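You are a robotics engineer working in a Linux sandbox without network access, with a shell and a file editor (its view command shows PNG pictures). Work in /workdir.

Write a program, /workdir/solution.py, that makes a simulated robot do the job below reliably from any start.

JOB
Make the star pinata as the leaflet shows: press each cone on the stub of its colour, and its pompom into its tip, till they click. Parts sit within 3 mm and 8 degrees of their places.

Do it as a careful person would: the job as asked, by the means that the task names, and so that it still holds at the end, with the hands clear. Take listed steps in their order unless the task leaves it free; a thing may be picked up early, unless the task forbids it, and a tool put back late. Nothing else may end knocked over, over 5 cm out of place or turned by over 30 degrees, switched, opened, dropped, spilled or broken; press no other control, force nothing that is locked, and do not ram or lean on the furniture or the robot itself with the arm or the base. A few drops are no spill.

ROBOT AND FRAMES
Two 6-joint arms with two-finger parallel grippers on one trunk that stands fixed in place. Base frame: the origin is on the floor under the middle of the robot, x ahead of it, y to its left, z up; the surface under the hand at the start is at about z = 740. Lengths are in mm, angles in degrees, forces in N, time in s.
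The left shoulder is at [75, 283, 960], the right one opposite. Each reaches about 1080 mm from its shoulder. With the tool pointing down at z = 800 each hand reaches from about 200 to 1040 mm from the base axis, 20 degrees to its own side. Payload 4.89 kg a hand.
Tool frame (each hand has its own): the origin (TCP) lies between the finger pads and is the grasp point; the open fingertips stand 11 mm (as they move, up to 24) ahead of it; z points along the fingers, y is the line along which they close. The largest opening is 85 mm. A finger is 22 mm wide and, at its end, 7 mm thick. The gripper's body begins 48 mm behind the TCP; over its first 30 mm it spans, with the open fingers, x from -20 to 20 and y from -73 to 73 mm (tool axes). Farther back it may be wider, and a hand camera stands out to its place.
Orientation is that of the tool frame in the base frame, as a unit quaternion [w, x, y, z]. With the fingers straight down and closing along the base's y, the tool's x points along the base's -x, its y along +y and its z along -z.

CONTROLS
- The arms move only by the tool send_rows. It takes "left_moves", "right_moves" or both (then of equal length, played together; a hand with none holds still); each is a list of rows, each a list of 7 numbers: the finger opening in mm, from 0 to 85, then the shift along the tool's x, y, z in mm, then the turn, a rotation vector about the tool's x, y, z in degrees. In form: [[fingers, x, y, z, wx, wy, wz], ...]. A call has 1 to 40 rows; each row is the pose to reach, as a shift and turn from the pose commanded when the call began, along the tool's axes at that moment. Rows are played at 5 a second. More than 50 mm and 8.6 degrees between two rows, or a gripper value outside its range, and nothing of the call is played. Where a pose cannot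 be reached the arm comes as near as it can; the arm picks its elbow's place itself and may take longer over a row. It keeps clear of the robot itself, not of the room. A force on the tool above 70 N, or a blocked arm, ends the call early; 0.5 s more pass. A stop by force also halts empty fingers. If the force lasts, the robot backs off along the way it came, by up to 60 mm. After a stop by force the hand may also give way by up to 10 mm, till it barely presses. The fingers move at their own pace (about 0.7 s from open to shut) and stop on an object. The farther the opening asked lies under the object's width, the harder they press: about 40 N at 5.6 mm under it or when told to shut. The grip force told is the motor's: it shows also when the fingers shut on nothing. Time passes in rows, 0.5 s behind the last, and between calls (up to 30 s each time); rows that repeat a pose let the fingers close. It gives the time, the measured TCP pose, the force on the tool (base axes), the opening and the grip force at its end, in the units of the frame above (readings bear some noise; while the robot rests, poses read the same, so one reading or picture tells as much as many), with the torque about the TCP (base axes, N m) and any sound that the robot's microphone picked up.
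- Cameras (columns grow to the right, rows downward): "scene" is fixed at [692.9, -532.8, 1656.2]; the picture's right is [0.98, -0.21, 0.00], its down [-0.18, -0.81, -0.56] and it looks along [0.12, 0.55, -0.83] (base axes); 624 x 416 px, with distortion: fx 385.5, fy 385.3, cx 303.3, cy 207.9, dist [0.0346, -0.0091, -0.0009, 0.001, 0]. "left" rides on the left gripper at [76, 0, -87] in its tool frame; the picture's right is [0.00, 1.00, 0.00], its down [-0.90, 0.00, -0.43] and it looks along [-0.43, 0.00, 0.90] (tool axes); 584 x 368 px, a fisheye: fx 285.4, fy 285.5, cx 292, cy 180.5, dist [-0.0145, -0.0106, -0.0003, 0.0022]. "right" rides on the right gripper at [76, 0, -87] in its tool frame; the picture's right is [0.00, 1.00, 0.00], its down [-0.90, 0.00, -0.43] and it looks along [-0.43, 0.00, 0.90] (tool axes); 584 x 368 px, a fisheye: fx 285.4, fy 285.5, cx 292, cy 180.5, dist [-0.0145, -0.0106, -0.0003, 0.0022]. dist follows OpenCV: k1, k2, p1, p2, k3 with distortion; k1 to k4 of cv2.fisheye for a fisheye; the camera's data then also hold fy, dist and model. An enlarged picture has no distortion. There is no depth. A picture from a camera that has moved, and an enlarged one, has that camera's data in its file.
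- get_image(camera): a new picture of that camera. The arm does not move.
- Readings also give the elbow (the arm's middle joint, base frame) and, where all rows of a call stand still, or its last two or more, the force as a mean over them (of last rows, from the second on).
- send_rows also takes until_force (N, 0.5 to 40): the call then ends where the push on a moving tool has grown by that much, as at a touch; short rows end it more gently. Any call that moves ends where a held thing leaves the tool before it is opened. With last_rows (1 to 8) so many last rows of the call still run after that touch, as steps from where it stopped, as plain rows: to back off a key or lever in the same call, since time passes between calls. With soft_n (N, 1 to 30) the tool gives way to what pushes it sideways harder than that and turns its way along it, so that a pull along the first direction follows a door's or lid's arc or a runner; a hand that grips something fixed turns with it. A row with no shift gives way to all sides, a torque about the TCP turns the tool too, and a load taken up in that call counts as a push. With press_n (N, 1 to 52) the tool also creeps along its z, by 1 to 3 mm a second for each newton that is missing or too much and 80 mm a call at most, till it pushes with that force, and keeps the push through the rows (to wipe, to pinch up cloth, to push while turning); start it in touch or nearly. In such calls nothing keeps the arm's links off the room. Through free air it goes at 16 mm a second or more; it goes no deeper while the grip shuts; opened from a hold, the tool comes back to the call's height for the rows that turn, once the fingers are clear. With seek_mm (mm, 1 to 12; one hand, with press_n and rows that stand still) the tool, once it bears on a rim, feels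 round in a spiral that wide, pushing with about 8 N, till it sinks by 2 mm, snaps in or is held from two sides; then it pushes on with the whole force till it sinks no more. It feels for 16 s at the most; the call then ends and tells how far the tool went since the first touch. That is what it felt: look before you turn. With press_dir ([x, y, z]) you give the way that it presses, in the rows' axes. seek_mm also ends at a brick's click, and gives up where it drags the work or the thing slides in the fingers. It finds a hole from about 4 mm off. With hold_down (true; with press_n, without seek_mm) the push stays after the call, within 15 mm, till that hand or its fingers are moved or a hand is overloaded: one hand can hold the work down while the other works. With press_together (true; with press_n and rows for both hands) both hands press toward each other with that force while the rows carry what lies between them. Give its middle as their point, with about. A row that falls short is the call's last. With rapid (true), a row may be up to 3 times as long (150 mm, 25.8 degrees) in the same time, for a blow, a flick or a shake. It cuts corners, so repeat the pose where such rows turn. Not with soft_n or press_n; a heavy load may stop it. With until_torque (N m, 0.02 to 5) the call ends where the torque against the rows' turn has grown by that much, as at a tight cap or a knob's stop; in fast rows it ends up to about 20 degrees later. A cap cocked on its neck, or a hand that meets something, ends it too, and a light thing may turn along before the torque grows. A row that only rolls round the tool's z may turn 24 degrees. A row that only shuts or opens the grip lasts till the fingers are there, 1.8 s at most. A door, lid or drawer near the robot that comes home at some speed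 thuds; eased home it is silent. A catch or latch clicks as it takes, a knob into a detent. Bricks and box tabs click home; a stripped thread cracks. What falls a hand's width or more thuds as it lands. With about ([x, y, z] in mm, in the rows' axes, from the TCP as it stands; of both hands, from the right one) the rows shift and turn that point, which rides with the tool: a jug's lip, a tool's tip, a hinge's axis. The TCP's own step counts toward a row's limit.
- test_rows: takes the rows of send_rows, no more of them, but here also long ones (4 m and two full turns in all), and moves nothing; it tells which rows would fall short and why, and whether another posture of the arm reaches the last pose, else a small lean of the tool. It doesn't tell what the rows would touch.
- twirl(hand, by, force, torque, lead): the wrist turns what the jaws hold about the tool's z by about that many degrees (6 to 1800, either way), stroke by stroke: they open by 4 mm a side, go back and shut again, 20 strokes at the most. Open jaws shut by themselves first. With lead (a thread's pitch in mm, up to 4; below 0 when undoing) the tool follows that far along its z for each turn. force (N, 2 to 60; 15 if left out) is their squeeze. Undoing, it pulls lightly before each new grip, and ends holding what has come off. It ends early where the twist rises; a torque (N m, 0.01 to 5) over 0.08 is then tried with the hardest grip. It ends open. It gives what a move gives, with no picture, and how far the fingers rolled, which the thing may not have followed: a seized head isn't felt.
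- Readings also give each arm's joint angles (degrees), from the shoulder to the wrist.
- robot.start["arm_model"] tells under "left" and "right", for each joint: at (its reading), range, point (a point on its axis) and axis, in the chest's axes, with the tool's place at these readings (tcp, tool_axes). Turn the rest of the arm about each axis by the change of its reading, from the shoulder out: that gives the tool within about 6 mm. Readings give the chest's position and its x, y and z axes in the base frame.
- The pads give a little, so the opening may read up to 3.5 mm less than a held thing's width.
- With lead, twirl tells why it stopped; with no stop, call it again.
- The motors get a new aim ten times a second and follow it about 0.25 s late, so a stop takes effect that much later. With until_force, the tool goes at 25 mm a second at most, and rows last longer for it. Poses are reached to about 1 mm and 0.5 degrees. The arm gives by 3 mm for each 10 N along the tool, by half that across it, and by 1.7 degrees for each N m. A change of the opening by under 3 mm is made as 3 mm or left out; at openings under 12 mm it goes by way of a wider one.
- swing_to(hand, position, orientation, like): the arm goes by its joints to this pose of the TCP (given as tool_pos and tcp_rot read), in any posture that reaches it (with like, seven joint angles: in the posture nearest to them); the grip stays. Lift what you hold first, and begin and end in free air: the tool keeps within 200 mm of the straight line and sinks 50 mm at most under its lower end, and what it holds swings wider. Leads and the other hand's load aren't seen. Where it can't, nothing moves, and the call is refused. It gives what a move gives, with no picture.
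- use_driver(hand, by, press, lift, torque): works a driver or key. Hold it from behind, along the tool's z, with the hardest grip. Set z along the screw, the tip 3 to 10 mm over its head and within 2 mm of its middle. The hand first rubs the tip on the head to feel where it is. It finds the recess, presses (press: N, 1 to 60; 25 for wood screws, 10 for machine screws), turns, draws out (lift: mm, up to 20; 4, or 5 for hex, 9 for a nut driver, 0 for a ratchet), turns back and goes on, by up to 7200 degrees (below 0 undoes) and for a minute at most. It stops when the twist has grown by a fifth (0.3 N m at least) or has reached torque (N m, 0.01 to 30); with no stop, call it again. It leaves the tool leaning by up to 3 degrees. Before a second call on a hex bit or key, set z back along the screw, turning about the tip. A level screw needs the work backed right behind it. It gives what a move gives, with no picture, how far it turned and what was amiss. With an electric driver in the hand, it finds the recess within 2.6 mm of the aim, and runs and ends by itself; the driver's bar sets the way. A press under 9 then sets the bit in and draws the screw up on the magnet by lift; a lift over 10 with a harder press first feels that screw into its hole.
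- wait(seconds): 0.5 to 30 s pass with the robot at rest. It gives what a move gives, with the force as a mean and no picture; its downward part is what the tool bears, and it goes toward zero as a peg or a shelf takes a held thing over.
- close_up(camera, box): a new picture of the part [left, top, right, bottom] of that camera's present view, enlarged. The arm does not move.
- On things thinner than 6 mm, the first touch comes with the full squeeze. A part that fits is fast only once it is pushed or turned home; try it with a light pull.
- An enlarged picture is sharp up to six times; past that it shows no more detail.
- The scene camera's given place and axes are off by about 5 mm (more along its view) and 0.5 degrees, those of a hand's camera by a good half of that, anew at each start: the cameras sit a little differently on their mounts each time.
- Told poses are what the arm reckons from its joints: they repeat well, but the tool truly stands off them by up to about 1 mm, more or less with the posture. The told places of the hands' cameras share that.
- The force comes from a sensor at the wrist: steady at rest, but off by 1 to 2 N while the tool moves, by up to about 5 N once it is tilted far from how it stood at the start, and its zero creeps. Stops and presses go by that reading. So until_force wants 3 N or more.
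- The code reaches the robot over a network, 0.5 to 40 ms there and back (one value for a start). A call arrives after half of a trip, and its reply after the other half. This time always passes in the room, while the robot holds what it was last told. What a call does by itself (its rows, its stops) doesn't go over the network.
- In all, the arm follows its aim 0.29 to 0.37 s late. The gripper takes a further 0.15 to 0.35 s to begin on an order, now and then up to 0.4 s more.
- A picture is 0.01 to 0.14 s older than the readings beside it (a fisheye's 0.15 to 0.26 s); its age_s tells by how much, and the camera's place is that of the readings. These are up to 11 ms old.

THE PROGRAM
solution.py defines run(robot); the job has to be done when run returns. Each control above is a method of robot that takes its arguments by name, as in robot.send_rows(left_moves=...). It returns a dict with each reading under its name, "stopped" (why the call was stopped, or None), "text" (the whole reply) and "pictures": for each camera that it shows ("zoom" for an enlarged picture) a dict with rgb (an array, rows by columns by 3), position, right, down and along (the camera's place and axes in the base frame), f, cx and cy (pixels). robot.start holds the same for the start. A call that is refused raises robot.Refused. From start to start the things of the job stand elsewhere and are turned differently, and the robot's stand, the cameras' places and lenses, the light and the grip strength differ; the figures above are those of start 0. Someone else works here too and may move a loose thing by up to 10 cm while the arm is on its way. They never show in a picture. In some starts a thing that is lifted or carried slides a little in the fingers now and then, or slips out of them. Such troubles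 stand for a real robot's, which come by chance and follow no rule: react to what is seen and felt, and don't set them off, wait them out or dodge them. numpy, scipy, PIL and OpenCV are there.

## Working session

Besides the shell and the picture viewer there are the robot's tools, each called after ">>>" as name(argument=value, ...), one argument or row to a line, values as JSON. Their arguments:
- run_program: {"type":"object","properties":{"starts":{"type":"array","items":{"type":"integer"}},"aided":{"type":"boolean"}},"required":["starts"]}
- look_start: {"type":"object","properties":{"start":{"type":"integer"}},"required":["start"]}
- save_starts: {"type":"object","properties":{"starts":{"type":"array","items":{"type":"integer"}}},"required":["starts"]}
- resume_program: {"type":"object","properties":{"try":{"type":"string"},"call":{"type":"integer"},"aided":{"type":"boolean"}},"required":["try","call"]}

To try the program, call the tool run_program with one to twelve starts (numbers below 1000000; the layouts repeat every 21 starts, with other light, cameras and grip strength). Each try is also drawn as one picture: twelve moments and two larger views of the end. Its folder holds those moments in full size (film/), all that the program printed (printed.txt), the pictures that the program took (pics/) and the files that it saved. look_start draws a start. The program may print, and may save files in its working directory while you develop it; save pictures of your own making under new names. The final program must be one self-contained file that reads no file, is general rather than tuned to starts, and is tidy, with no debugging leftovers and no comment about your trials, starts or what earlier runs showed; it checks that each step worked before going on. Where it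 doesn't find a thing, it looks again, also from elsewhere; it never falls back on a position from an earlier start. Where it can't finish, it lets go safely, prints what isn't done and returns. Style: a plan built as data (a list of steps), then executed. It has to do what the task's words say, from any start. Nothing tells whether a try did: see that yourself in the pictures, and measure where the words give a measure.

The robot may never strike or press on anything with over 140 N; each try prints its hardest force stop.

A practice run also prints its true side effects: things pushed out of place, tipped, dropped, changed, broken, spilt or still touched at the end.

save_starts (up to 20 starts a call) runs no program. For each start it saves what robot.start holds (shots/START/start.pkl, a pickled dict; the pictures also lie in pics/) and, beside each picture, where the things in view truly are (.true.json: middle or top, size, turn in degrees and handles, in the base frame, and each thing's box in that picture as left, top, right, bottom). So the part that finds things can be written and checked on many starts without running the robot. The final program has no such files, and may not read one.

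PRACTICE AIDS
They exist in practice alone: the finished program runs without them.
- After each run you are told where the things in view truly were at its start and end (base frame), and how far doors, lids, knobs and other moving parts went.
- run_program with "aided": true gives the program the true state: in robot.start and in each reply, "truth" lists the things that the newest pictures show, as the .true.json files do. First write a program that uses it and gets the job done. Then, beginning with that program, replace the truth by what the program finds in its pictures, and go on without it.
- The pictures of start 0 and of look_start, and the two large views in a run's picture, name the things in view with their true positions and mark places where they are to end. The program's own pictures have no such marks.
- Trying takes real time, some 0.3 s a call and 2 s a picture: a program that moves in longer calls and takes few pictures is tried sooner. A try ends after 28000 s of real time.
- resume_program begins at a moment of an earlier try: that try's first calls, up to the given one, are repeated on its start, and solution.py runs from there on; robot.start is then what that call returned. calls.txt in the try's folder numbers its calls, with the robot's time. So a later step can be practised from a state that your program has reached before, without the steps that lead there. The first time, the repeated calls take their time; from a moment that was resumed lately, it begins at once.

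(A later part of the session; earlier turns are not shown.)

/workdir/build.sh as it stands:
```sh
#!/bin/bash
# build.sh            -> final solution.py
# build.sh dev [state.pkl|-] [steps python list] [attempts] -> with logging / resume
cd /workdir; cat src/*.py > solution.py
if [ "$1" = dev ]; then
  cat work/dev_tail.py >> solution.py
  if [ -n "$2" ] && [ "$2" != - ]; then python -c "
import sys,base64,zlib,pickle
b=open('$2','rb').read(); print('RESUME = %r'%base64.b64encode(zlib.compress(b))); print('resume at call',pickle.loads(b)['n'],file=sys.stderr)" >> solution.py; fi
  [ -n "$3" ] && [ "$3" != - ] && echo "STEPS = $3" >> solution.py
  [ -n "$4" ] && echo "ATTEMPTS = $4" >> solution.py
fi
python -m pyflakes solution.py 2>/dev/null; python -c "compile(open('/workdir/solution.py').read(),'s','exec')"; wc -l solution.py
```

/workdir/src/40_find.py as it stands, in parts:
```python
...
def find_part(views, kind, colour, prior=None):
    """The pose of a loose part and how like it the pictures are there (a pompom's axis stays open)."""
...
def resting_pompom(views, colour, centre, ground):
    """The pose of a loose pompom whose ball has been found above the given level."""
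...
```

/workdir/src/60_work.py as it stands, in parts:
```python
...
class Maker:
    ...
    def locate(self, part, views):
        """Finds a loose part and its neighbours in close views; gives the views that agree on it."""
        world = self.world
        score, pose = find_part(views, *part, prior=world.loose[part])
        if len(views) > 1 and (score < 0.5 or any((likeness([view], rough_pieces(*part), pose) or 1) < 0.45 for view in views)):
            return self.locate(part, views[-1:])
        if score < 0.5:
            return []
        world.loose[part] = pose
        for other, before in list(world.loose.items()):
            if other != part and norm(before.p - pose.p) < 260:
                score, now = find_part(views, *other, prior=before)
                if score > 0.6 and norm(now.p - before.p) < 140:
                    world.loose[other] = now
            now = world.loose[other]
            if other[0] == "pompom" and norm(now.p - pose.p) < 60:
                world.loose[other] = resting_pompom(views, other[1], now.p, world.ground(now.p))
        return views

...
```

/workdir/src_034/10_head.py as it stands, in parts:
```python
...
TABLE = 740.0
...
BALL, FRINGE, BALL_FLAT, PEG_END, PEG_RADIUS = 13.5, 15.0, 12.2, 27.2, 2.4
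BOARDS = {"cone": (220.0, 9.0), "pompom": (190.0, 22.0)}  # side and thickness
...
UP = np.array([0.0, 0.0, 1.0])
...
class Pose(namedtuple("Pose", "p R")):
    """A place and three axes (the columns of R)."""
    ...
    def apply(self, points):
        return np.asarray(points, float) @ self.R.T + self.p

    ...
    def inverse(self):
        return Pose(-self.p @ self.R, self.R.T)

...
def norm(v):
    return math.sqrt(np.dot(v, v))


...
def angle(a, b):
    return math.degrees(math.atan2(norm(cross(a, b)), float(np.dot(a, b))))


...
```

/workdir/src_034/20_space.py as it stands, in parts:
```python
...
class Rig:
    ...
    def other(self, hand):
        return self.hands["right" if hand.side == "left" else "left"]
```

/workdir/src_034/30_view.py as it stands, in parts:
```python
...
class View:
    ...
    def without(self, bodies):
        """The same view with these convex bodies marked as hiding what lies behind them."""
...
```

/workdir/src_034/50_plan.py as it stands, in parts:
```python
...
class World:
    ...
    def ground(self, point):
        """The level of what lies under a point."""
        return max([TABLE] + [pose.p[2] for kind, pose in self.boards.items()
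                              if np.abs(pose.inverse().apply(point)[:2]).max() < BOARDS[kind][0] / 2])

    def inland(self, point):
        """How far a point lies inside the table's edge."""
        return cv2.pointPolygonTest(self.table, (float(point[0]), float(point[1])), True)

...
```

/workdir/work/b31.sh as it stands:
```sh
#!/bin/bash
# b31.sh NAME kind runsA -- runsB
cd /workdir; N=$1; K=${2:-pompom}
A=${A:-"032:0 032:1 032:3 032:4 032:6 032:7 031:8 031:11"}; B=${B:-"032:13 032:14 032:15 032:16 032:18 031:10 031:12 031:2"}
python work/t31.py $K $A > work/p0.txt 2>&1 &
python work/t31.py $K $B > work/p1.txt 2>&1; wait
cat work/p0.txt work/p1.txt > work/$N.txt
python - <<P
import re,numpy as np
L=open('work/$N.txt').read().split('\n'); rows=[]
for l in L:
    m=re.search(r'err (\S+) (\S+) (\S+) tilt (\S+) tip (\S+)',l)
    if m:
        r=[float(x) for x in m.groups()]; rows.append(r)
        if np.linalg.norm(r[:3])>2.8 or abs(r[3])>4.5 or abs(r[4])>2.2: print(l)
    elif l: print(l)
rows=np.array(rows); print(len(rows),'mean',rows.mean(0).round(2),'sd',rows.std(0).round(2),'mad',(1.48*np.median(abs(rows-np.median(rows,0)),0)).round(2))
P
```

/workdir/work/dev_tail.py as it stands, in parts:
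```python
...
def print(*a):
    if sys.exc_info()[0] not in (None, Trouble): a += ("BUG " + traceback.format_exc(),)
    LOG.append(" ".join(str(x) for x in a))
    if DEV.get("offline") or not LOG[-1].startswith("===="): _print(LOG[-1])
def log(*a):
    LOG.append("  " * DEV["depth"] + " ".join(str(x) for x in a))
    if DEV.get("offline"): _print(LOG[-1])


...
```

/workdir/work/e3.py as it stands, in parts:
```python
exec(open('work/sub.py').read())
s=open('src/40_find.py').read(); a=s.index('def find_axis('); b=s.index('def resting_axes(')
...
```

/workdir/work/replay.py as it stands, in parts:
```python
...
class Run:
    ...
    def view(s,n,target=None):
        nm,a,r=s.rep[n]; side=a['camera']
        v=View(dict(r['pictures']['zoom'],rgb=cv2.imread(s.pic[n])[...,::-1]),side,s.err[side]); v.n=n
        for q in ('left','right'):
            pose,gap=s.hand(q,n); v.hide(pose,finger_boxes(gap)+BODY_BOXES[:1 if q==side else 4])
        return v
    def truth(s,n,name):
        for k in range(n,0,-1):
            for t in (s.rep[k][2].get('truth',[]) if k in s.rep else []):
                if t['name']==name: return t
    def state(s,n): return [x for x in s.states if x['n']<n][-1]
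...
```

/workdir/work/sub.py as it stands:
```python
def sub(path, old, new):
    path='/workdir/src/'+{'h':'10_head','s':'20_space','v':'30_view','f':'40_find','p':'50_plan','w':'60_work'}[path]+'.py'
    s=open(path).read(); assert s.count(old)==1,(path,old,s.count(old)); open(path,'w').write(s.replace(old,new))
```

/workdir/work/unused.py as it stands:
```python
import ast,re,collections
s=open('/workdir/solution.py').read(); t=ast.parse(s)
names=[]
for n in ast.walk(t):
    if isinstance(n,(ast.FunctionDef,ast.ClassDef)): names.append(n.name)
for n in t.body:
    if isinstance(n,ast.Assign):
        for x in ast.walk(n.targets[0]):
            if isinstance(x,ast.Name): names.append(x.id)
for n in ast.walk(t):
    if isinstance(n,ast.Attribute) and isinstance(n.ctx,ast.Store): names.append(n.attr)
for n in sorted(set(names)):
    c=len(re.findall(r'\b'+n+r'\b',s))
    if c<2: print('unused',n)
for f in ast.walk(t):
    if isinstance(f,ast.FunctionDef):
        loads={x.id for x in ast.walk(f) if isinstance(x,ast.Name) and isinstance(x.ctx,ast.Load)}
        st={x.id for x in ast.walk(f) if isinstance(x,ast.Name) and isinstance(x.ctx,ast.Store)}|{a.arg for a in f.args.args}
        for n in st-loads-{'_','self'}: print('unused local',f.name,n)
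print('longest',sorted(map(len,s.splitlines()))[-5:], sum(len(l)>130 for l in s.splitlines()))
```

View /workdir/work/t.png

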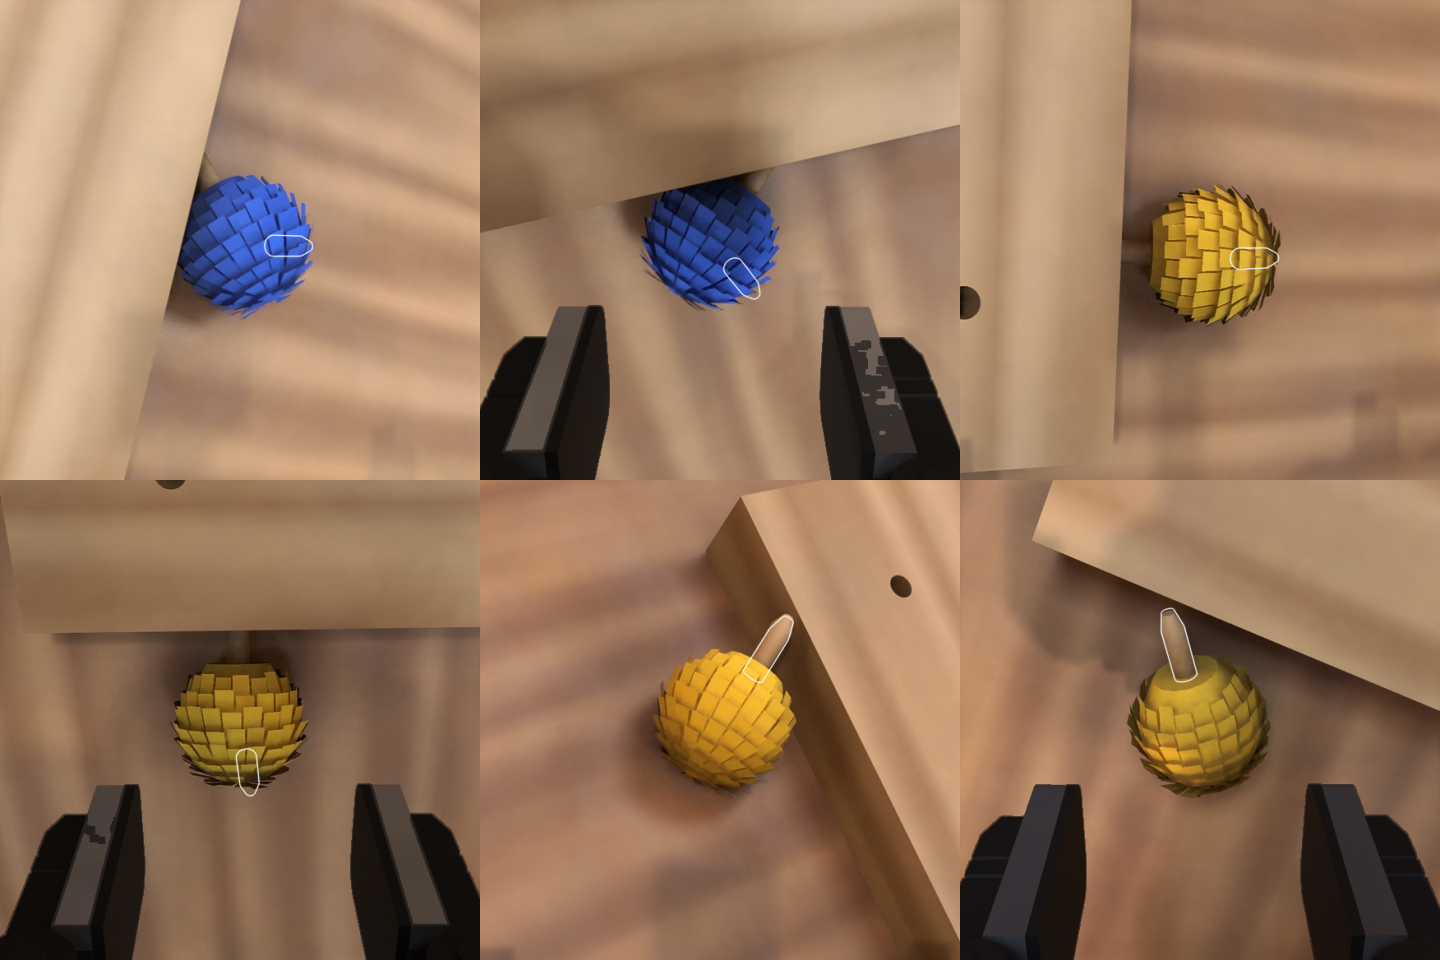

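```bash
cd /workdir && cat > work/t56.py <<'E'
exec(open('/workdir/work/replay.py').read())
import re
for name in sys.argv[1:]:
    R=Run(name); L=open(R.dir+'/log.txt').read().split('\n'); hist=[]
    for l in L:
        m=re.match(r'\s*#(\d+) close_up',l)
        if m: hist.append(int(m[1]))
        m=re.match(r'\s*= locate (\d)/(\d) views (\w+) pompom mid \[\s*(\S+)\s+(\S+)\s+(\S+?)\s*\]',l)
        if m and int(m[1])==int(m[2])>0:
            ns=hist[-int(m[1]):]; col=m[3]; t=R.truth(ns[-1],col+' pompom')
            b=R.state(ns[-1])['world']['boards'].get('pompom')
            if t['centre'][2]>762 or not b or np.abs(b.inverse().apply(t['centre'])[:2]).max()>140: continue
            vs=[R.view(n) for n in ns]
            sc,pose=find_part(vs,'pompom',col,prior=Pose(np.array([float(x) for x in m.groups()[3:]]),np.eye(3)))
            if pose is None: continue
            out=[]
            for half in (None,95,97):
                top=[b.apply(list(itertools.product((-half,half),(-half,half),[0])))] if half else []
                p=resting_pompom([v.without(top) for v in vs],col,pose.p,TABLE)
                out+=[norm(p.p-6.1*p.z-t['centre']),angle(p.z,UP)-t['tilt'],0]
            print(name,ns[-1],len(ns),col,t['tilt'],*['%.1f'%x for x in out],flush=True)
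E
(python work/t56.py $(head -10 work/names.txt) > work/p0.txt 2>&1 &  python work/t56.py $(tail -10 work/names.txt) > work/p1.txt 2>&1; wait)
cat work/p0.txt work/p1.txt > work/axis.txt; python - <<'P'
import numpy as np
rows=[l.split() for l in open('/workdir/work/axis.txt') if l.startswith('03')]
A=np.array([[float(x) for x in r[5:]] for r in rows]); N=np.array([int(r[2]) for r in rows])
for k in range(3):
    for n,sel in (('1 view',N==1),('2+',N>1)):
        e,t=A[sel,3*k],A[sel,3*k+1]; print(k,n,sel.sum(),'err>4:',(e>4).sum(),'tilt>12:',(abs(t)>12).sum(),'tilt>25',(abs(t)>25).sum())
for r,a in zip(rows,A):
    if (a[[0,3,6]].max()>4 or abs(a[[1,4,7]]).max()>12): print(*r)
P
```

```text
0 1 view 92 err>4: 5 tilt>12: 3 tilt>25 1
0 2+ 102 err>4: 3 tilt>12: 0 tilt>25 0
1 1 view 92 err>4: 5 tilt>12: 2 tilt>25 1
1 2+ 102 err>4: 2 tilt>12: 0 tilt>25 0
2 1 view 92 err>4: 5 tilt>12: 1 tilt>25 1
2 2+ 102 err>4: 1 tilt>12: 0 tilt>25 0
033_start21 290 1 orange 66 6.7 -8.9 0.0 6.7 -8.9 0.0 6.7 -8.9 0.0
033_start21 293 2 orange 66 4.7 -1.8 0.0 5.4 -1.8 0.0 5.1 -5.4 0.0
033_start23 305 1 orange 66 21.0 -13.0 0.0 19.7 -12.3 0.0 19.3 -11.9 0.0
033_start33 292 1 orange 66 35.3 42.8 0.0 35.3 42.8 0.0 37.2 43.0 0.0
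034_start39 322 1 orange 66 5.2 -9.7 0.0 5.2 -9.7 0.0 5.2 -9.7 0.0
034_start44 356 1 orange 66 22.4 -12.2 0.0 20.1 -10.7 0.0 20.8 -10.7 0.0
034_start59 349 2 blue 66 9.6 2.1 0.0 6.6 7.9 0.0 2.2 7.8 0.0
034_start61 551 2 yellow 66 12.3 3.0 0.0 1.5 0.4 0.0 1.3 1.1 0.0
```

```bash
cd /workdir && cat > work/e4.py <<'E'
exec(open('work/sub.py').read())
sub('p','''    def inland(self, point):''','''    def ledges(self, point):
        """The tops of the boards that are high enough to hide a pompom at this point."""
        corners = np.array(list(itertools.product((-1, 1), (-1, 1), [0])))
        return [pose.apply(corners * (BOARDS[kind][0] / 2 + 2)) for kind, pose in self.boards.items()
                if pose.p[2] > self.ground(point) + BALL]

    def inland(self, point):''')
sub('w','''                world.loose[other] = resting_pompom(views, other[1], now.p, world.ground(now.p))
''','''                unhidden = [view.without(world.ledges(now.p)) for view in views]
                world.loose[other] = resting_pompom(unhidden, other[1], now.p, world.ground(now.p))
''')
E
python work/e4.py; ./build.sh dev; (A="032:0 032:1 032:3 032:4 032:6 032:7 033:21 033:23 033:28 033:29" B="032:13 032:14 032:15 032:16 032:18 033:30 033:31 033:32 033:33 033:35" work/b31.sh new35 pompom) | tail -30
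```

```text
2355 solution.py
032:0 378 red err -0.3 2.9 0.0 tilt -0.6 tip -0.2 pegs [0.17, -0.0] 1.3s
032:0 508 green err -2.7 1.7 0.1 tilt -2.1 tip -0.6 pegs [0.97, 0.34] 1.7s
032:1 355 blue err 0.4 1.0 -0.3 tilt -5.0 tip -2.0 pegs [-0.33, -0.24] 1.1s
033:21 377 red err 0.8 -0.3 0.4 tilt -6.8 tip -1.8 pegs [0.11, -0.26] 1.2s
033:21 480 pink err 1.9 1.0 -1.8 tilt 1.1 tip -1.5 pegs [0.97, 0.69] 1.9s
033:21 566 yellow err 1.8 0.5 1.8 tilt 18.7 tip 4.9 pegs [0.0, 0.06] 1.4s
033:28 444 purple err 0.5 -2.2 -1.9 tilt 1.9 tip -1.3 pegs [0.38, 0.56] 1.5s
032:13 519 green err 0.3 1.2 -1.7 tilt -14.9 tip -6.6 pegs [0.0, -0.07] 1.3s
032:14 529 green UNSEEN
032:16 443 red err 0.1 -3.1 0.4 tilt -1.2 tip 0.0 pegs [0.49, 0.75] 1.5s
032:16 598 yellow err 2.5 0.9 -0.3 tilt 5.6 tip -0.1 pegs [0.0, 0.36] 1.9s
032:16 601 yellow err 1.0 0.6 -1.2 tilt -8.5 tip -1.5 pegs [0.0, 0.09] 2.6s
032:18 438 red err 0.5 2.1 1.0 tilt 10.1 tip 4.5 pegs [-0.0, -0.11] 1.2s
032:18 475 purple UNSEEN
032:18 485 purple err 0.1 1.4 1.3 tilt 3.2 tip 2.4 pegs [0.0, -0.15] 1.1s
032:18 489 purple err 0.8 3.0 2.4 tilt 11.3 tip 6.2 pegs [0.0, 0.01] 1.3s
033:33 357 blue err -0.5 2.8 0.1 tilt -1.6 tip -0.4 pegs [-0.0, -0.11] 1.2s
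033:35 354 blue err -1.3 2.0 -1.8 tilt 0.6 tip -1.6 pegs [0.71, 0.62] 1.4s
033:35 389 red err -1.3 3.2 -0.2 tilt -0.2 tip -0.3 pegs [0.04, 0.17] 1.1s
033:35 392 red err -0.9 3.3 -0.2 tilt -0.6 tip -0.4 pegs [0.11, 0.18] 1.2s
033:35 441 purple err -1.3 2.6 -0.8 tilt -1.3 tip -1.2 pegs [0.27, 0.61] 1.7s
033:35 478 pink err -0.9 2.6 1.0 tilt -0.6 tip 0.8 pegs [0.14, -0.34] 1.4s
033:35 515 green err -1.3 2.4 0.7 tilt 0.2 tip 0.7 pegs [0.27, -0.02] 1.4s
033:35 518 green err -1.8 2.2 0.8 tilt -0.8 tip 0.6 pegs [0.27, -0.04] 1.5s
033:35 521 green err -2.1 3.0 0.3 tilt -1.6 tip -0.3 pegs [0.1, -0.29] 1.4s
338 mean [ 0.03  0.48 -0.47  0.33 -0.36] sd [0.77 1.   0.84 2.05 0.93] mad [0.74 0.89 0.74 1.33 0.74]
```

```bash
cd /workdir && for a in "36 815 836" "37 592 612" "37 1010 1031" "39 1045 1066" "47 1085 1120" "59 675 696" "44 190 213"; do set -- $a; echo "--- $1"; sed -n "$2,$3p" runs/034_start$1/log.txt | grep "= locate \|= measure\|lies badly\|choose_grasp" | sed 's/| pot.*//' | cut -c1-250; done
```

```text
--- 36
  = locate 1/1 views purple pompom mid [ 914.7 -384.7  748.7] az 1 tilt 60 [truth #431 [ 916. -385.  749.] tilt 66 yaw 102.0] like (0.85) (0.2s)
  = choose_grasp Grasp(cost 0.8 <[ 919.  -384.6  770.5] z az 1.1 tilt 174.4 x az -178.9> open 37 direct True) load <[ 0.   0.  18.5] z az -180.0 tilt 114.0 x az 0.0> (0.4s)
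  = locate 2/2 views purple pompom mid [ 914.4 -384.9  748.7] az 1 tilt 62 [truth #433 [ 916. -385.  749.] tilt 66 yaw 102.0] like (0.85, 0.85) (0.6s)
  = choose_grasp Grasp(cost 0.8 <[ 919.2 -384.8  770.5] z az 1.2 tilt 175.8 x az -178.8> open 37 direct True) load <[ 0.   0.  18.5] z az -180.0 tilt 114.0 x az 0.0> (0.2s)
  = measure seat [ 0.9  2.3 30.5] lean 25.7 peg [ 2.  14.1  6. ] moved [-1.1  0.2  1.6] 25.6 | purple pompom mid [ 716.3 -110.9  909.8] az -73 tilt 70 [truth #441 [ 716. -112.  910.] tilt 71 yaw 17.0] 
fit pompom purple: the purple pompom lies badly in the fingers
--- 37
  = locate 1/1 views orange pompom mid [ 913.1 -258.4  749.1] az 0 tilt 64 [truth #314 [ 915. -257.  749.] tilt 66 yaw 102.0] like (0.88) (0.3s)
  = choose_grasp Grasp(cost 0.7 <[ 918.8 -258.4  770.6] z az 0.1 tilt 178.1 x az -179.9> open 37 direct True) load <[ 0.   0.  18.5] z az -180.0 tilt 114.0 x az 0.0> (0.4s)
  = locate 2/2 views orange pompom mid [ 913.  -258.5  749.5] az 1 tilt 69 [truth #316 [ 915. -257.  749.] tilt 66 yaw 102.0] like (0.88, 0.86) (0.5s)
  = choose_grasp Grasp(cost 0.8 <[ 920.4 -258.4  770.5] z az -179.3 tilt 177.3 x az -179.3> open 37 direct True) load <[ 0.   0.  18.5] z az -180.0 tilt 114.0 x az 0.0> (0.2s)
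  = measure seat [-0.2  0.  31. ] lean 20.7 peg [-1.   9.6  5.6] moved [-0.9  0.1  1.1] 20.2 | orange pompom mid [ 718.3 -155.6  908.6] az -77 tilt 65 [truth #324 [ 719. -157.  909.] tilt 64 yaw 15.0] 
fit pompom orange: the orange pompom lies badly in the fingers
--- 37
  = locate 1/1 views green pompom mid [ 717.4 -435.6  749.3] az -29 tilt 67 [truth #552 [ 717. -434.  749.] tilt 66 yaw 172.0] like (0.89) (0.2s)
  = choose_grasp Grasp(cost 0.8 <[ 723.3 -438.9  770.6] z az 151.2 tilt 179.0 x az 151.2> open 37 direct True) load <[ 0.  -0.  18.5] z az -180.0 tilt 114.0 x az 0.0> (0.4s)
  = locate 2/2 views green pompom mid [ 717.1 -435.9  749.8] az -28 tilt 69 [truth #554 [ 717. -434.  749.] tilt 66 yaw 172.0] like (0.88, 0.79) (0.5s)
  = choose_grasp Grasp(cost 0.7 <[ 723.6 -439.3  770.8] z az 151.9 tilt 177.4 x az 151.9> open 37 direct True) load <[ 0.  -0.  18.5] z az -180.0 tilt 114.0 x az 0.0> (0.1s)
  = measure seat [ 3.7  2.2 32.3] lean 27.7 peg [ 0.7 14.5  8.2] moved [-1.9  0.8  3.2] 27.5 | green pompom mid [ 708.8 -151.9  911.7] az -70 tilt 62 [truth #562 [ 710. -154.  912.] tilt 66 yaw 65.0] 
fit pompom green: the green pompom lies badly in the fingers
--- 39
  = locate 1/1 views yellow pompom mid [ 688.3 -155.3  752.6] az -146 tilt 94 [truth #565 [ 687. -156.  755.] tilt 111 yaw -168.0] like (0.90) (0.2s)
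  = choose_grasp Grasp(cost 4.0 <[ 678.5 -161.9  771.5] z az 33.8 tilt 166.1 x az 21.4> open 37 direct True) load <[-0.  0. 20.] z az 168.0 tilt 100.0 x az -12.7> (4.9s)
  = locate 2/2 views yellow pompom mid [ 686.9 -155.5  749.6] az -140 tilt 66 [truth #567 [ 687. -156.  755.] tilt 111 yaw -168.0] like (0.88, 0.91) (0.6s)
  = choose_grasp Grasp(cost 2.9 <[ 678.1 -161.7  771.5] z az -139.9 tilt 179.9 x az 28.1> open 37 direct True) load <[ 4.5  0.  19. ] z az 168.0 tilt 114.0 x az -12.3> (0.8s)
  = measure seat [ 3.4  2.5 26.8] lean 45.4 peg [17.9 15.3  7.7] moved [-3.1 -2.2 -1.1] 45.5 | yellow pompom mid [ 733.5   88.7 1014.2] az 55 tilt 45 [truth #576 [ 733.   89. 1015.] tilt 46 yaw -132.0] 
fit pompom yellow: the yellow pompom lies badly in the fingers
--- 47
  = locate 2/2 views yellow pompom mid [ 735.4 -512.9  749. ] az -75 tilt 64 [truth #591 [ 736. -514.  749.] tilt 66 yaw 128.0] like (0.90, 0.86) (0.7s)
  = choose_grasp Grasp(cost 1.5 <[ 736.8 -518.3  770.6] z az -75.0 tilt 177.6 x az 105.0> open 37 direct True) load <[ 0.  -0.  18.5] z az -180.0 tilt 114.0 x az 0.0> (1.3s)
  = measure seat [-2.3  2.5 28.6] lean 4.1 peg [-3.2  4.2  1.5] moved [ 1.3 -1.   0.3] 4.5 | yellow pompom mid [ 757.1  -27.7 1013.8] az 135 tilt 5 [truth #599 [ 756.  -28. 1015.] tilt 5 yaw -106.0] 
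  = measure seat [ 0.5 -0.1 20.1] lean 15.8 peg [-4.6 -5.5 -6.1] moved [-0.7 -0.1 -0.1] 15.8 | yellow pompom mid [ 753.7  -24.5 1005.4] az -115 tilt 16 [truth #602 [ 753.  -26. 1006.] tilt 1 yaw -106.0] 
  = measure seat [-0.   0.3 19.6] lean 16.0 peg [ 4.9  6.  -6.6] moved [0.4 1.6 0. ] 16.2 | yellow pompom mid [ 753.2  -26.5 1004.8] az 69 tilt 16 [truth #605 [ 753.  -28. 1006.] tilt 17 yaw -105.0] 
  = measure seat [-0.6 -3.5 21.1] lean 23.8 peg [-11.5  -2.4  -3.7] moved [-0.8  0.5  0.6] 23.0 | yellow pompom mid [ 755.6  -22.6 1006.3] az -166 tilt 23 [truth #609 [ 755.  -27. 1007.] tilt 15 yaw -106.0] 
fit pompom yellow: the yellow pompom lies badly in the fingers
--- 59
  = locate 1/1 views blue pompom mid [ 817.6 -346.9  749.3] az 82 tilt 66 [truth #359 [ 817. -346.  749.] tilt 66 yaw -177.0] like (0.92) (0.3s)
  = choose_grasp Grasp(cost 0.7 <[ 818.5 -340.7  770.6] z az 81.7 tilt 179.7 x az -98.3> open 37 direct True) load <[ 0.   0.  18.5] z az -180.0 tilt 114.0 x az 0.0> (0.5s)
  = locate 2/2 views blue pompom mid [ 816.9 -347.5  749.8] az 79 tilt 71 [truth #361 [ 817. -346.  749.] tilt 66 yaw -177.0] like (0.91, 0.86) (0.7s)
  = choose_grasp Grasp(cost 1.0 <[ 818.5 -339.4  770.5] z az -101.2 tilt 175.0 x az -101.2> open 37 direct True) load <[ 0.   0.  18.5] z az -180.0 tilt 114.0 x az 0.0> (0.4s)
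  = measure seat [ 1.2  0.9 33.2] lean 28.4 peg [-4.2 12.7  9.3] moved [-1.2 -3.   3.4] 28.0 | blue pompom mid [701.7 -74.5 909.4] az -70 tilt 57 [truth #370 [702. -75. 910.] tilt 60 yaw 23.0] 
fit pompom blue: the blue pompom lies badly in the fingers
--- 44
  = locate 1/1 views blue cone mid [772.7 353.2 764.1] az -62 tilt 101 [truth #89 [772. 353. 765.] tilt 101 yaw 28.0] like (0.96) (0.7s)
  = choose_grasp Grasp(cost 3.7 <[760.  377.5 783.7] z az 117.6 tilt 163.8 x az -62.4> open 59 direct False) load <[-13.9   0.   15.2] z az -0.0 tilt 95.0 x az 180.0> (1.6s)
  = locate 2/2 views blue cone mid [771.7 352.4 765.3] az -63 tilt 100 [truth #91 [772. 353. 765.] tilt 101 yaw 28.0] like (0.93, 0.96) (1.2s)
  = choose_grasp Grasp(cost 2.8 <[767.6 354.  782.8] z az 83.4 tilt 161.9 x az -61.9> open 48 direct True) load <[-37.9   0.   20.3] z az -0.0 tilt 95.0 x az 180.0> (0.9s)
  = measure seat [ 5.1 -2.9 33.9] lean 20.5 moved [-0.8  0.4  6.6] 20.9 | blue cone mid [730.1  74.9 877.4] az 96 tilt 85 [truth #100 [730.  74. 877.] tilt 85 yaw -175.0] 
fit cone blue: the blue cone lies badly in the fingers
```

```bash
cd /workdir && ./build.sh && python work/unused.py && rm -rf src_035 && cp -r src src_035 && md5sum solution.py && grep -n "truth\|open(\|pickle\|import \|print(" solution.py && echo "--- comments" && grep -n "  # \|^# [A-Z]\|^ *# [A-Z]" solution.py | sed 's/^\([0-9]*\):.*# /\1: /' && grep -n "def ledges" -A6 solution.py
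```

```text
2160 solution.py
longest [129, 129, 130, 130, 130] 0
c366ef1ede57f82fa9850c90527b2fdc  solution.py
8:import copy
9:import itertools
10:import math
11:from collections import namedtuple
13:import cv2
14:import numpy as np
15:from scipy.optimize import least_squares
16:from scipy.spatial.transform import Rotation
2149:            print(f"{' '.join(step)}: {trouble}")
2159:        print(f"The hands are not clear: {trouble}")
2160:    print("Not done: " + ", ".join(" ".join(step) for step in left) if left else "The star pinata is finished.")
--- comments
18: The leaflet's steps, in its order.
41: Hue, its tolerance and the least saturation of each colour.
51: Likewise in the shade, where the table's light tints them, with the range of brightness.
58: clockwise from above
61: The kit. Profiles are (place along the axis, radius); a stub's count from the pot's middle.
67: where a cone is white
69: side and thickness
70: width, height and lean
77: The work.
78: at each step
79: places to look down from
80: azimuth, rise, distance, roll
81: forces in N with which a part is pressed, till it clicks
82: how far an arm yields to each newton
83: how far under a part's width the fingers are sent: card caves in under a full grip
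84: way in to a grasp, way up from it, opening to let go
85: where a part first stops before its joint, and the helper's fingers behind the pot
86: opening for a free view
87: azimuth, towards the worker, of the stub that is served
209: in the frame of its cone
210: what takes a part, likewise
213: A convex piece of a body; or a seam: a ring where the colour ends, followed by a ring on its coloured side.
291: only groups whose first ball is near enough are measured in full
319: the way from the pads to the hand's camera
338: The hand in a few large balls, as the other arm has to reckon with it.
367: Balls along the links: shares of the corners that links() lists, and radii.
460: the held part and its pose in the tool frame
461: the poses that the hand last came by, latest first
514: A call's rows stay well under half a turn from its start.
607: where a hand may be
617: what may be a hand
710: a shaded rim may lose its colour this far in
818: what the arms can reach of the table's level
979: a peg is evenly shaded along its length
1091: a fringe has no sure size
1107: from the side a finger hides the ball, but the peg has to show
1206: tool poses of grasps that were blocked or came up empty
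1321: what is carried stays over the table
1374: fingers on a cone's collar slide under the push; on its taper they wedge
1407: A spot is (place on the axis, its way ahead of the tool's origin, its way off the pads' middle, cost).
1425: seen along its axis, a cone mirrors the table and loses its colour
1501: if nothing else will do, the fingers point straight down
1583: each arm keeps to its side
1617: the pictures of the last survey
1618: the hand that holds the pot, the pot's place for the work
1619: the directions from which the present joint has been watched
1621: -------------------------------------------------------------- moving about
1665: -------------------------------------------------------------- looking
1699: one patch is not two parts
1785: -------------------------------------------------------------- the pot
1840: a call's rows stay under half a turn
1856: A pot that is pulled straight by its top tips over; one that turns meanwhile slides lightly.
1872: the pot may lag behind the fingers
1881: -------------------------------------------------------------- the parts
2081: one picture tells little of depth
2117: -------------------------------------------------------------- after trouble
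2130: with no clear way known, the hand feels its way back and up
2148: whatever went wrong, the hands have yet to be cleared
1222:    def ledges(self, point):
1223-        """The tops of the boards that are high enough to hide a pompom at this point."""
1224-        corners = np.array(list(itertools.product((-1, 1), (-1, 1), [0])))
1225-        return [pose.apply(corners * (BOARDS[kind][0] / 2 + 2)) for kind, pose in self.boards.items()
1226-                if pose.p[2] > self.ground(point) + BALL]
1227-
1228-    def inland(self, point):
```

```bash
cd /workdir && md5sum solution.py && wc -l solution.py && python -c "import ast;ast.parse(open('solution.py').read());print('ok')" && ls runs | tail -5
```

```text
c366ef1ede57f82fa9850c90527b2fdc  solution.py
2160 solution.py
ok
034_start39
034_start44
034_start47
034_start59
034_start61
```

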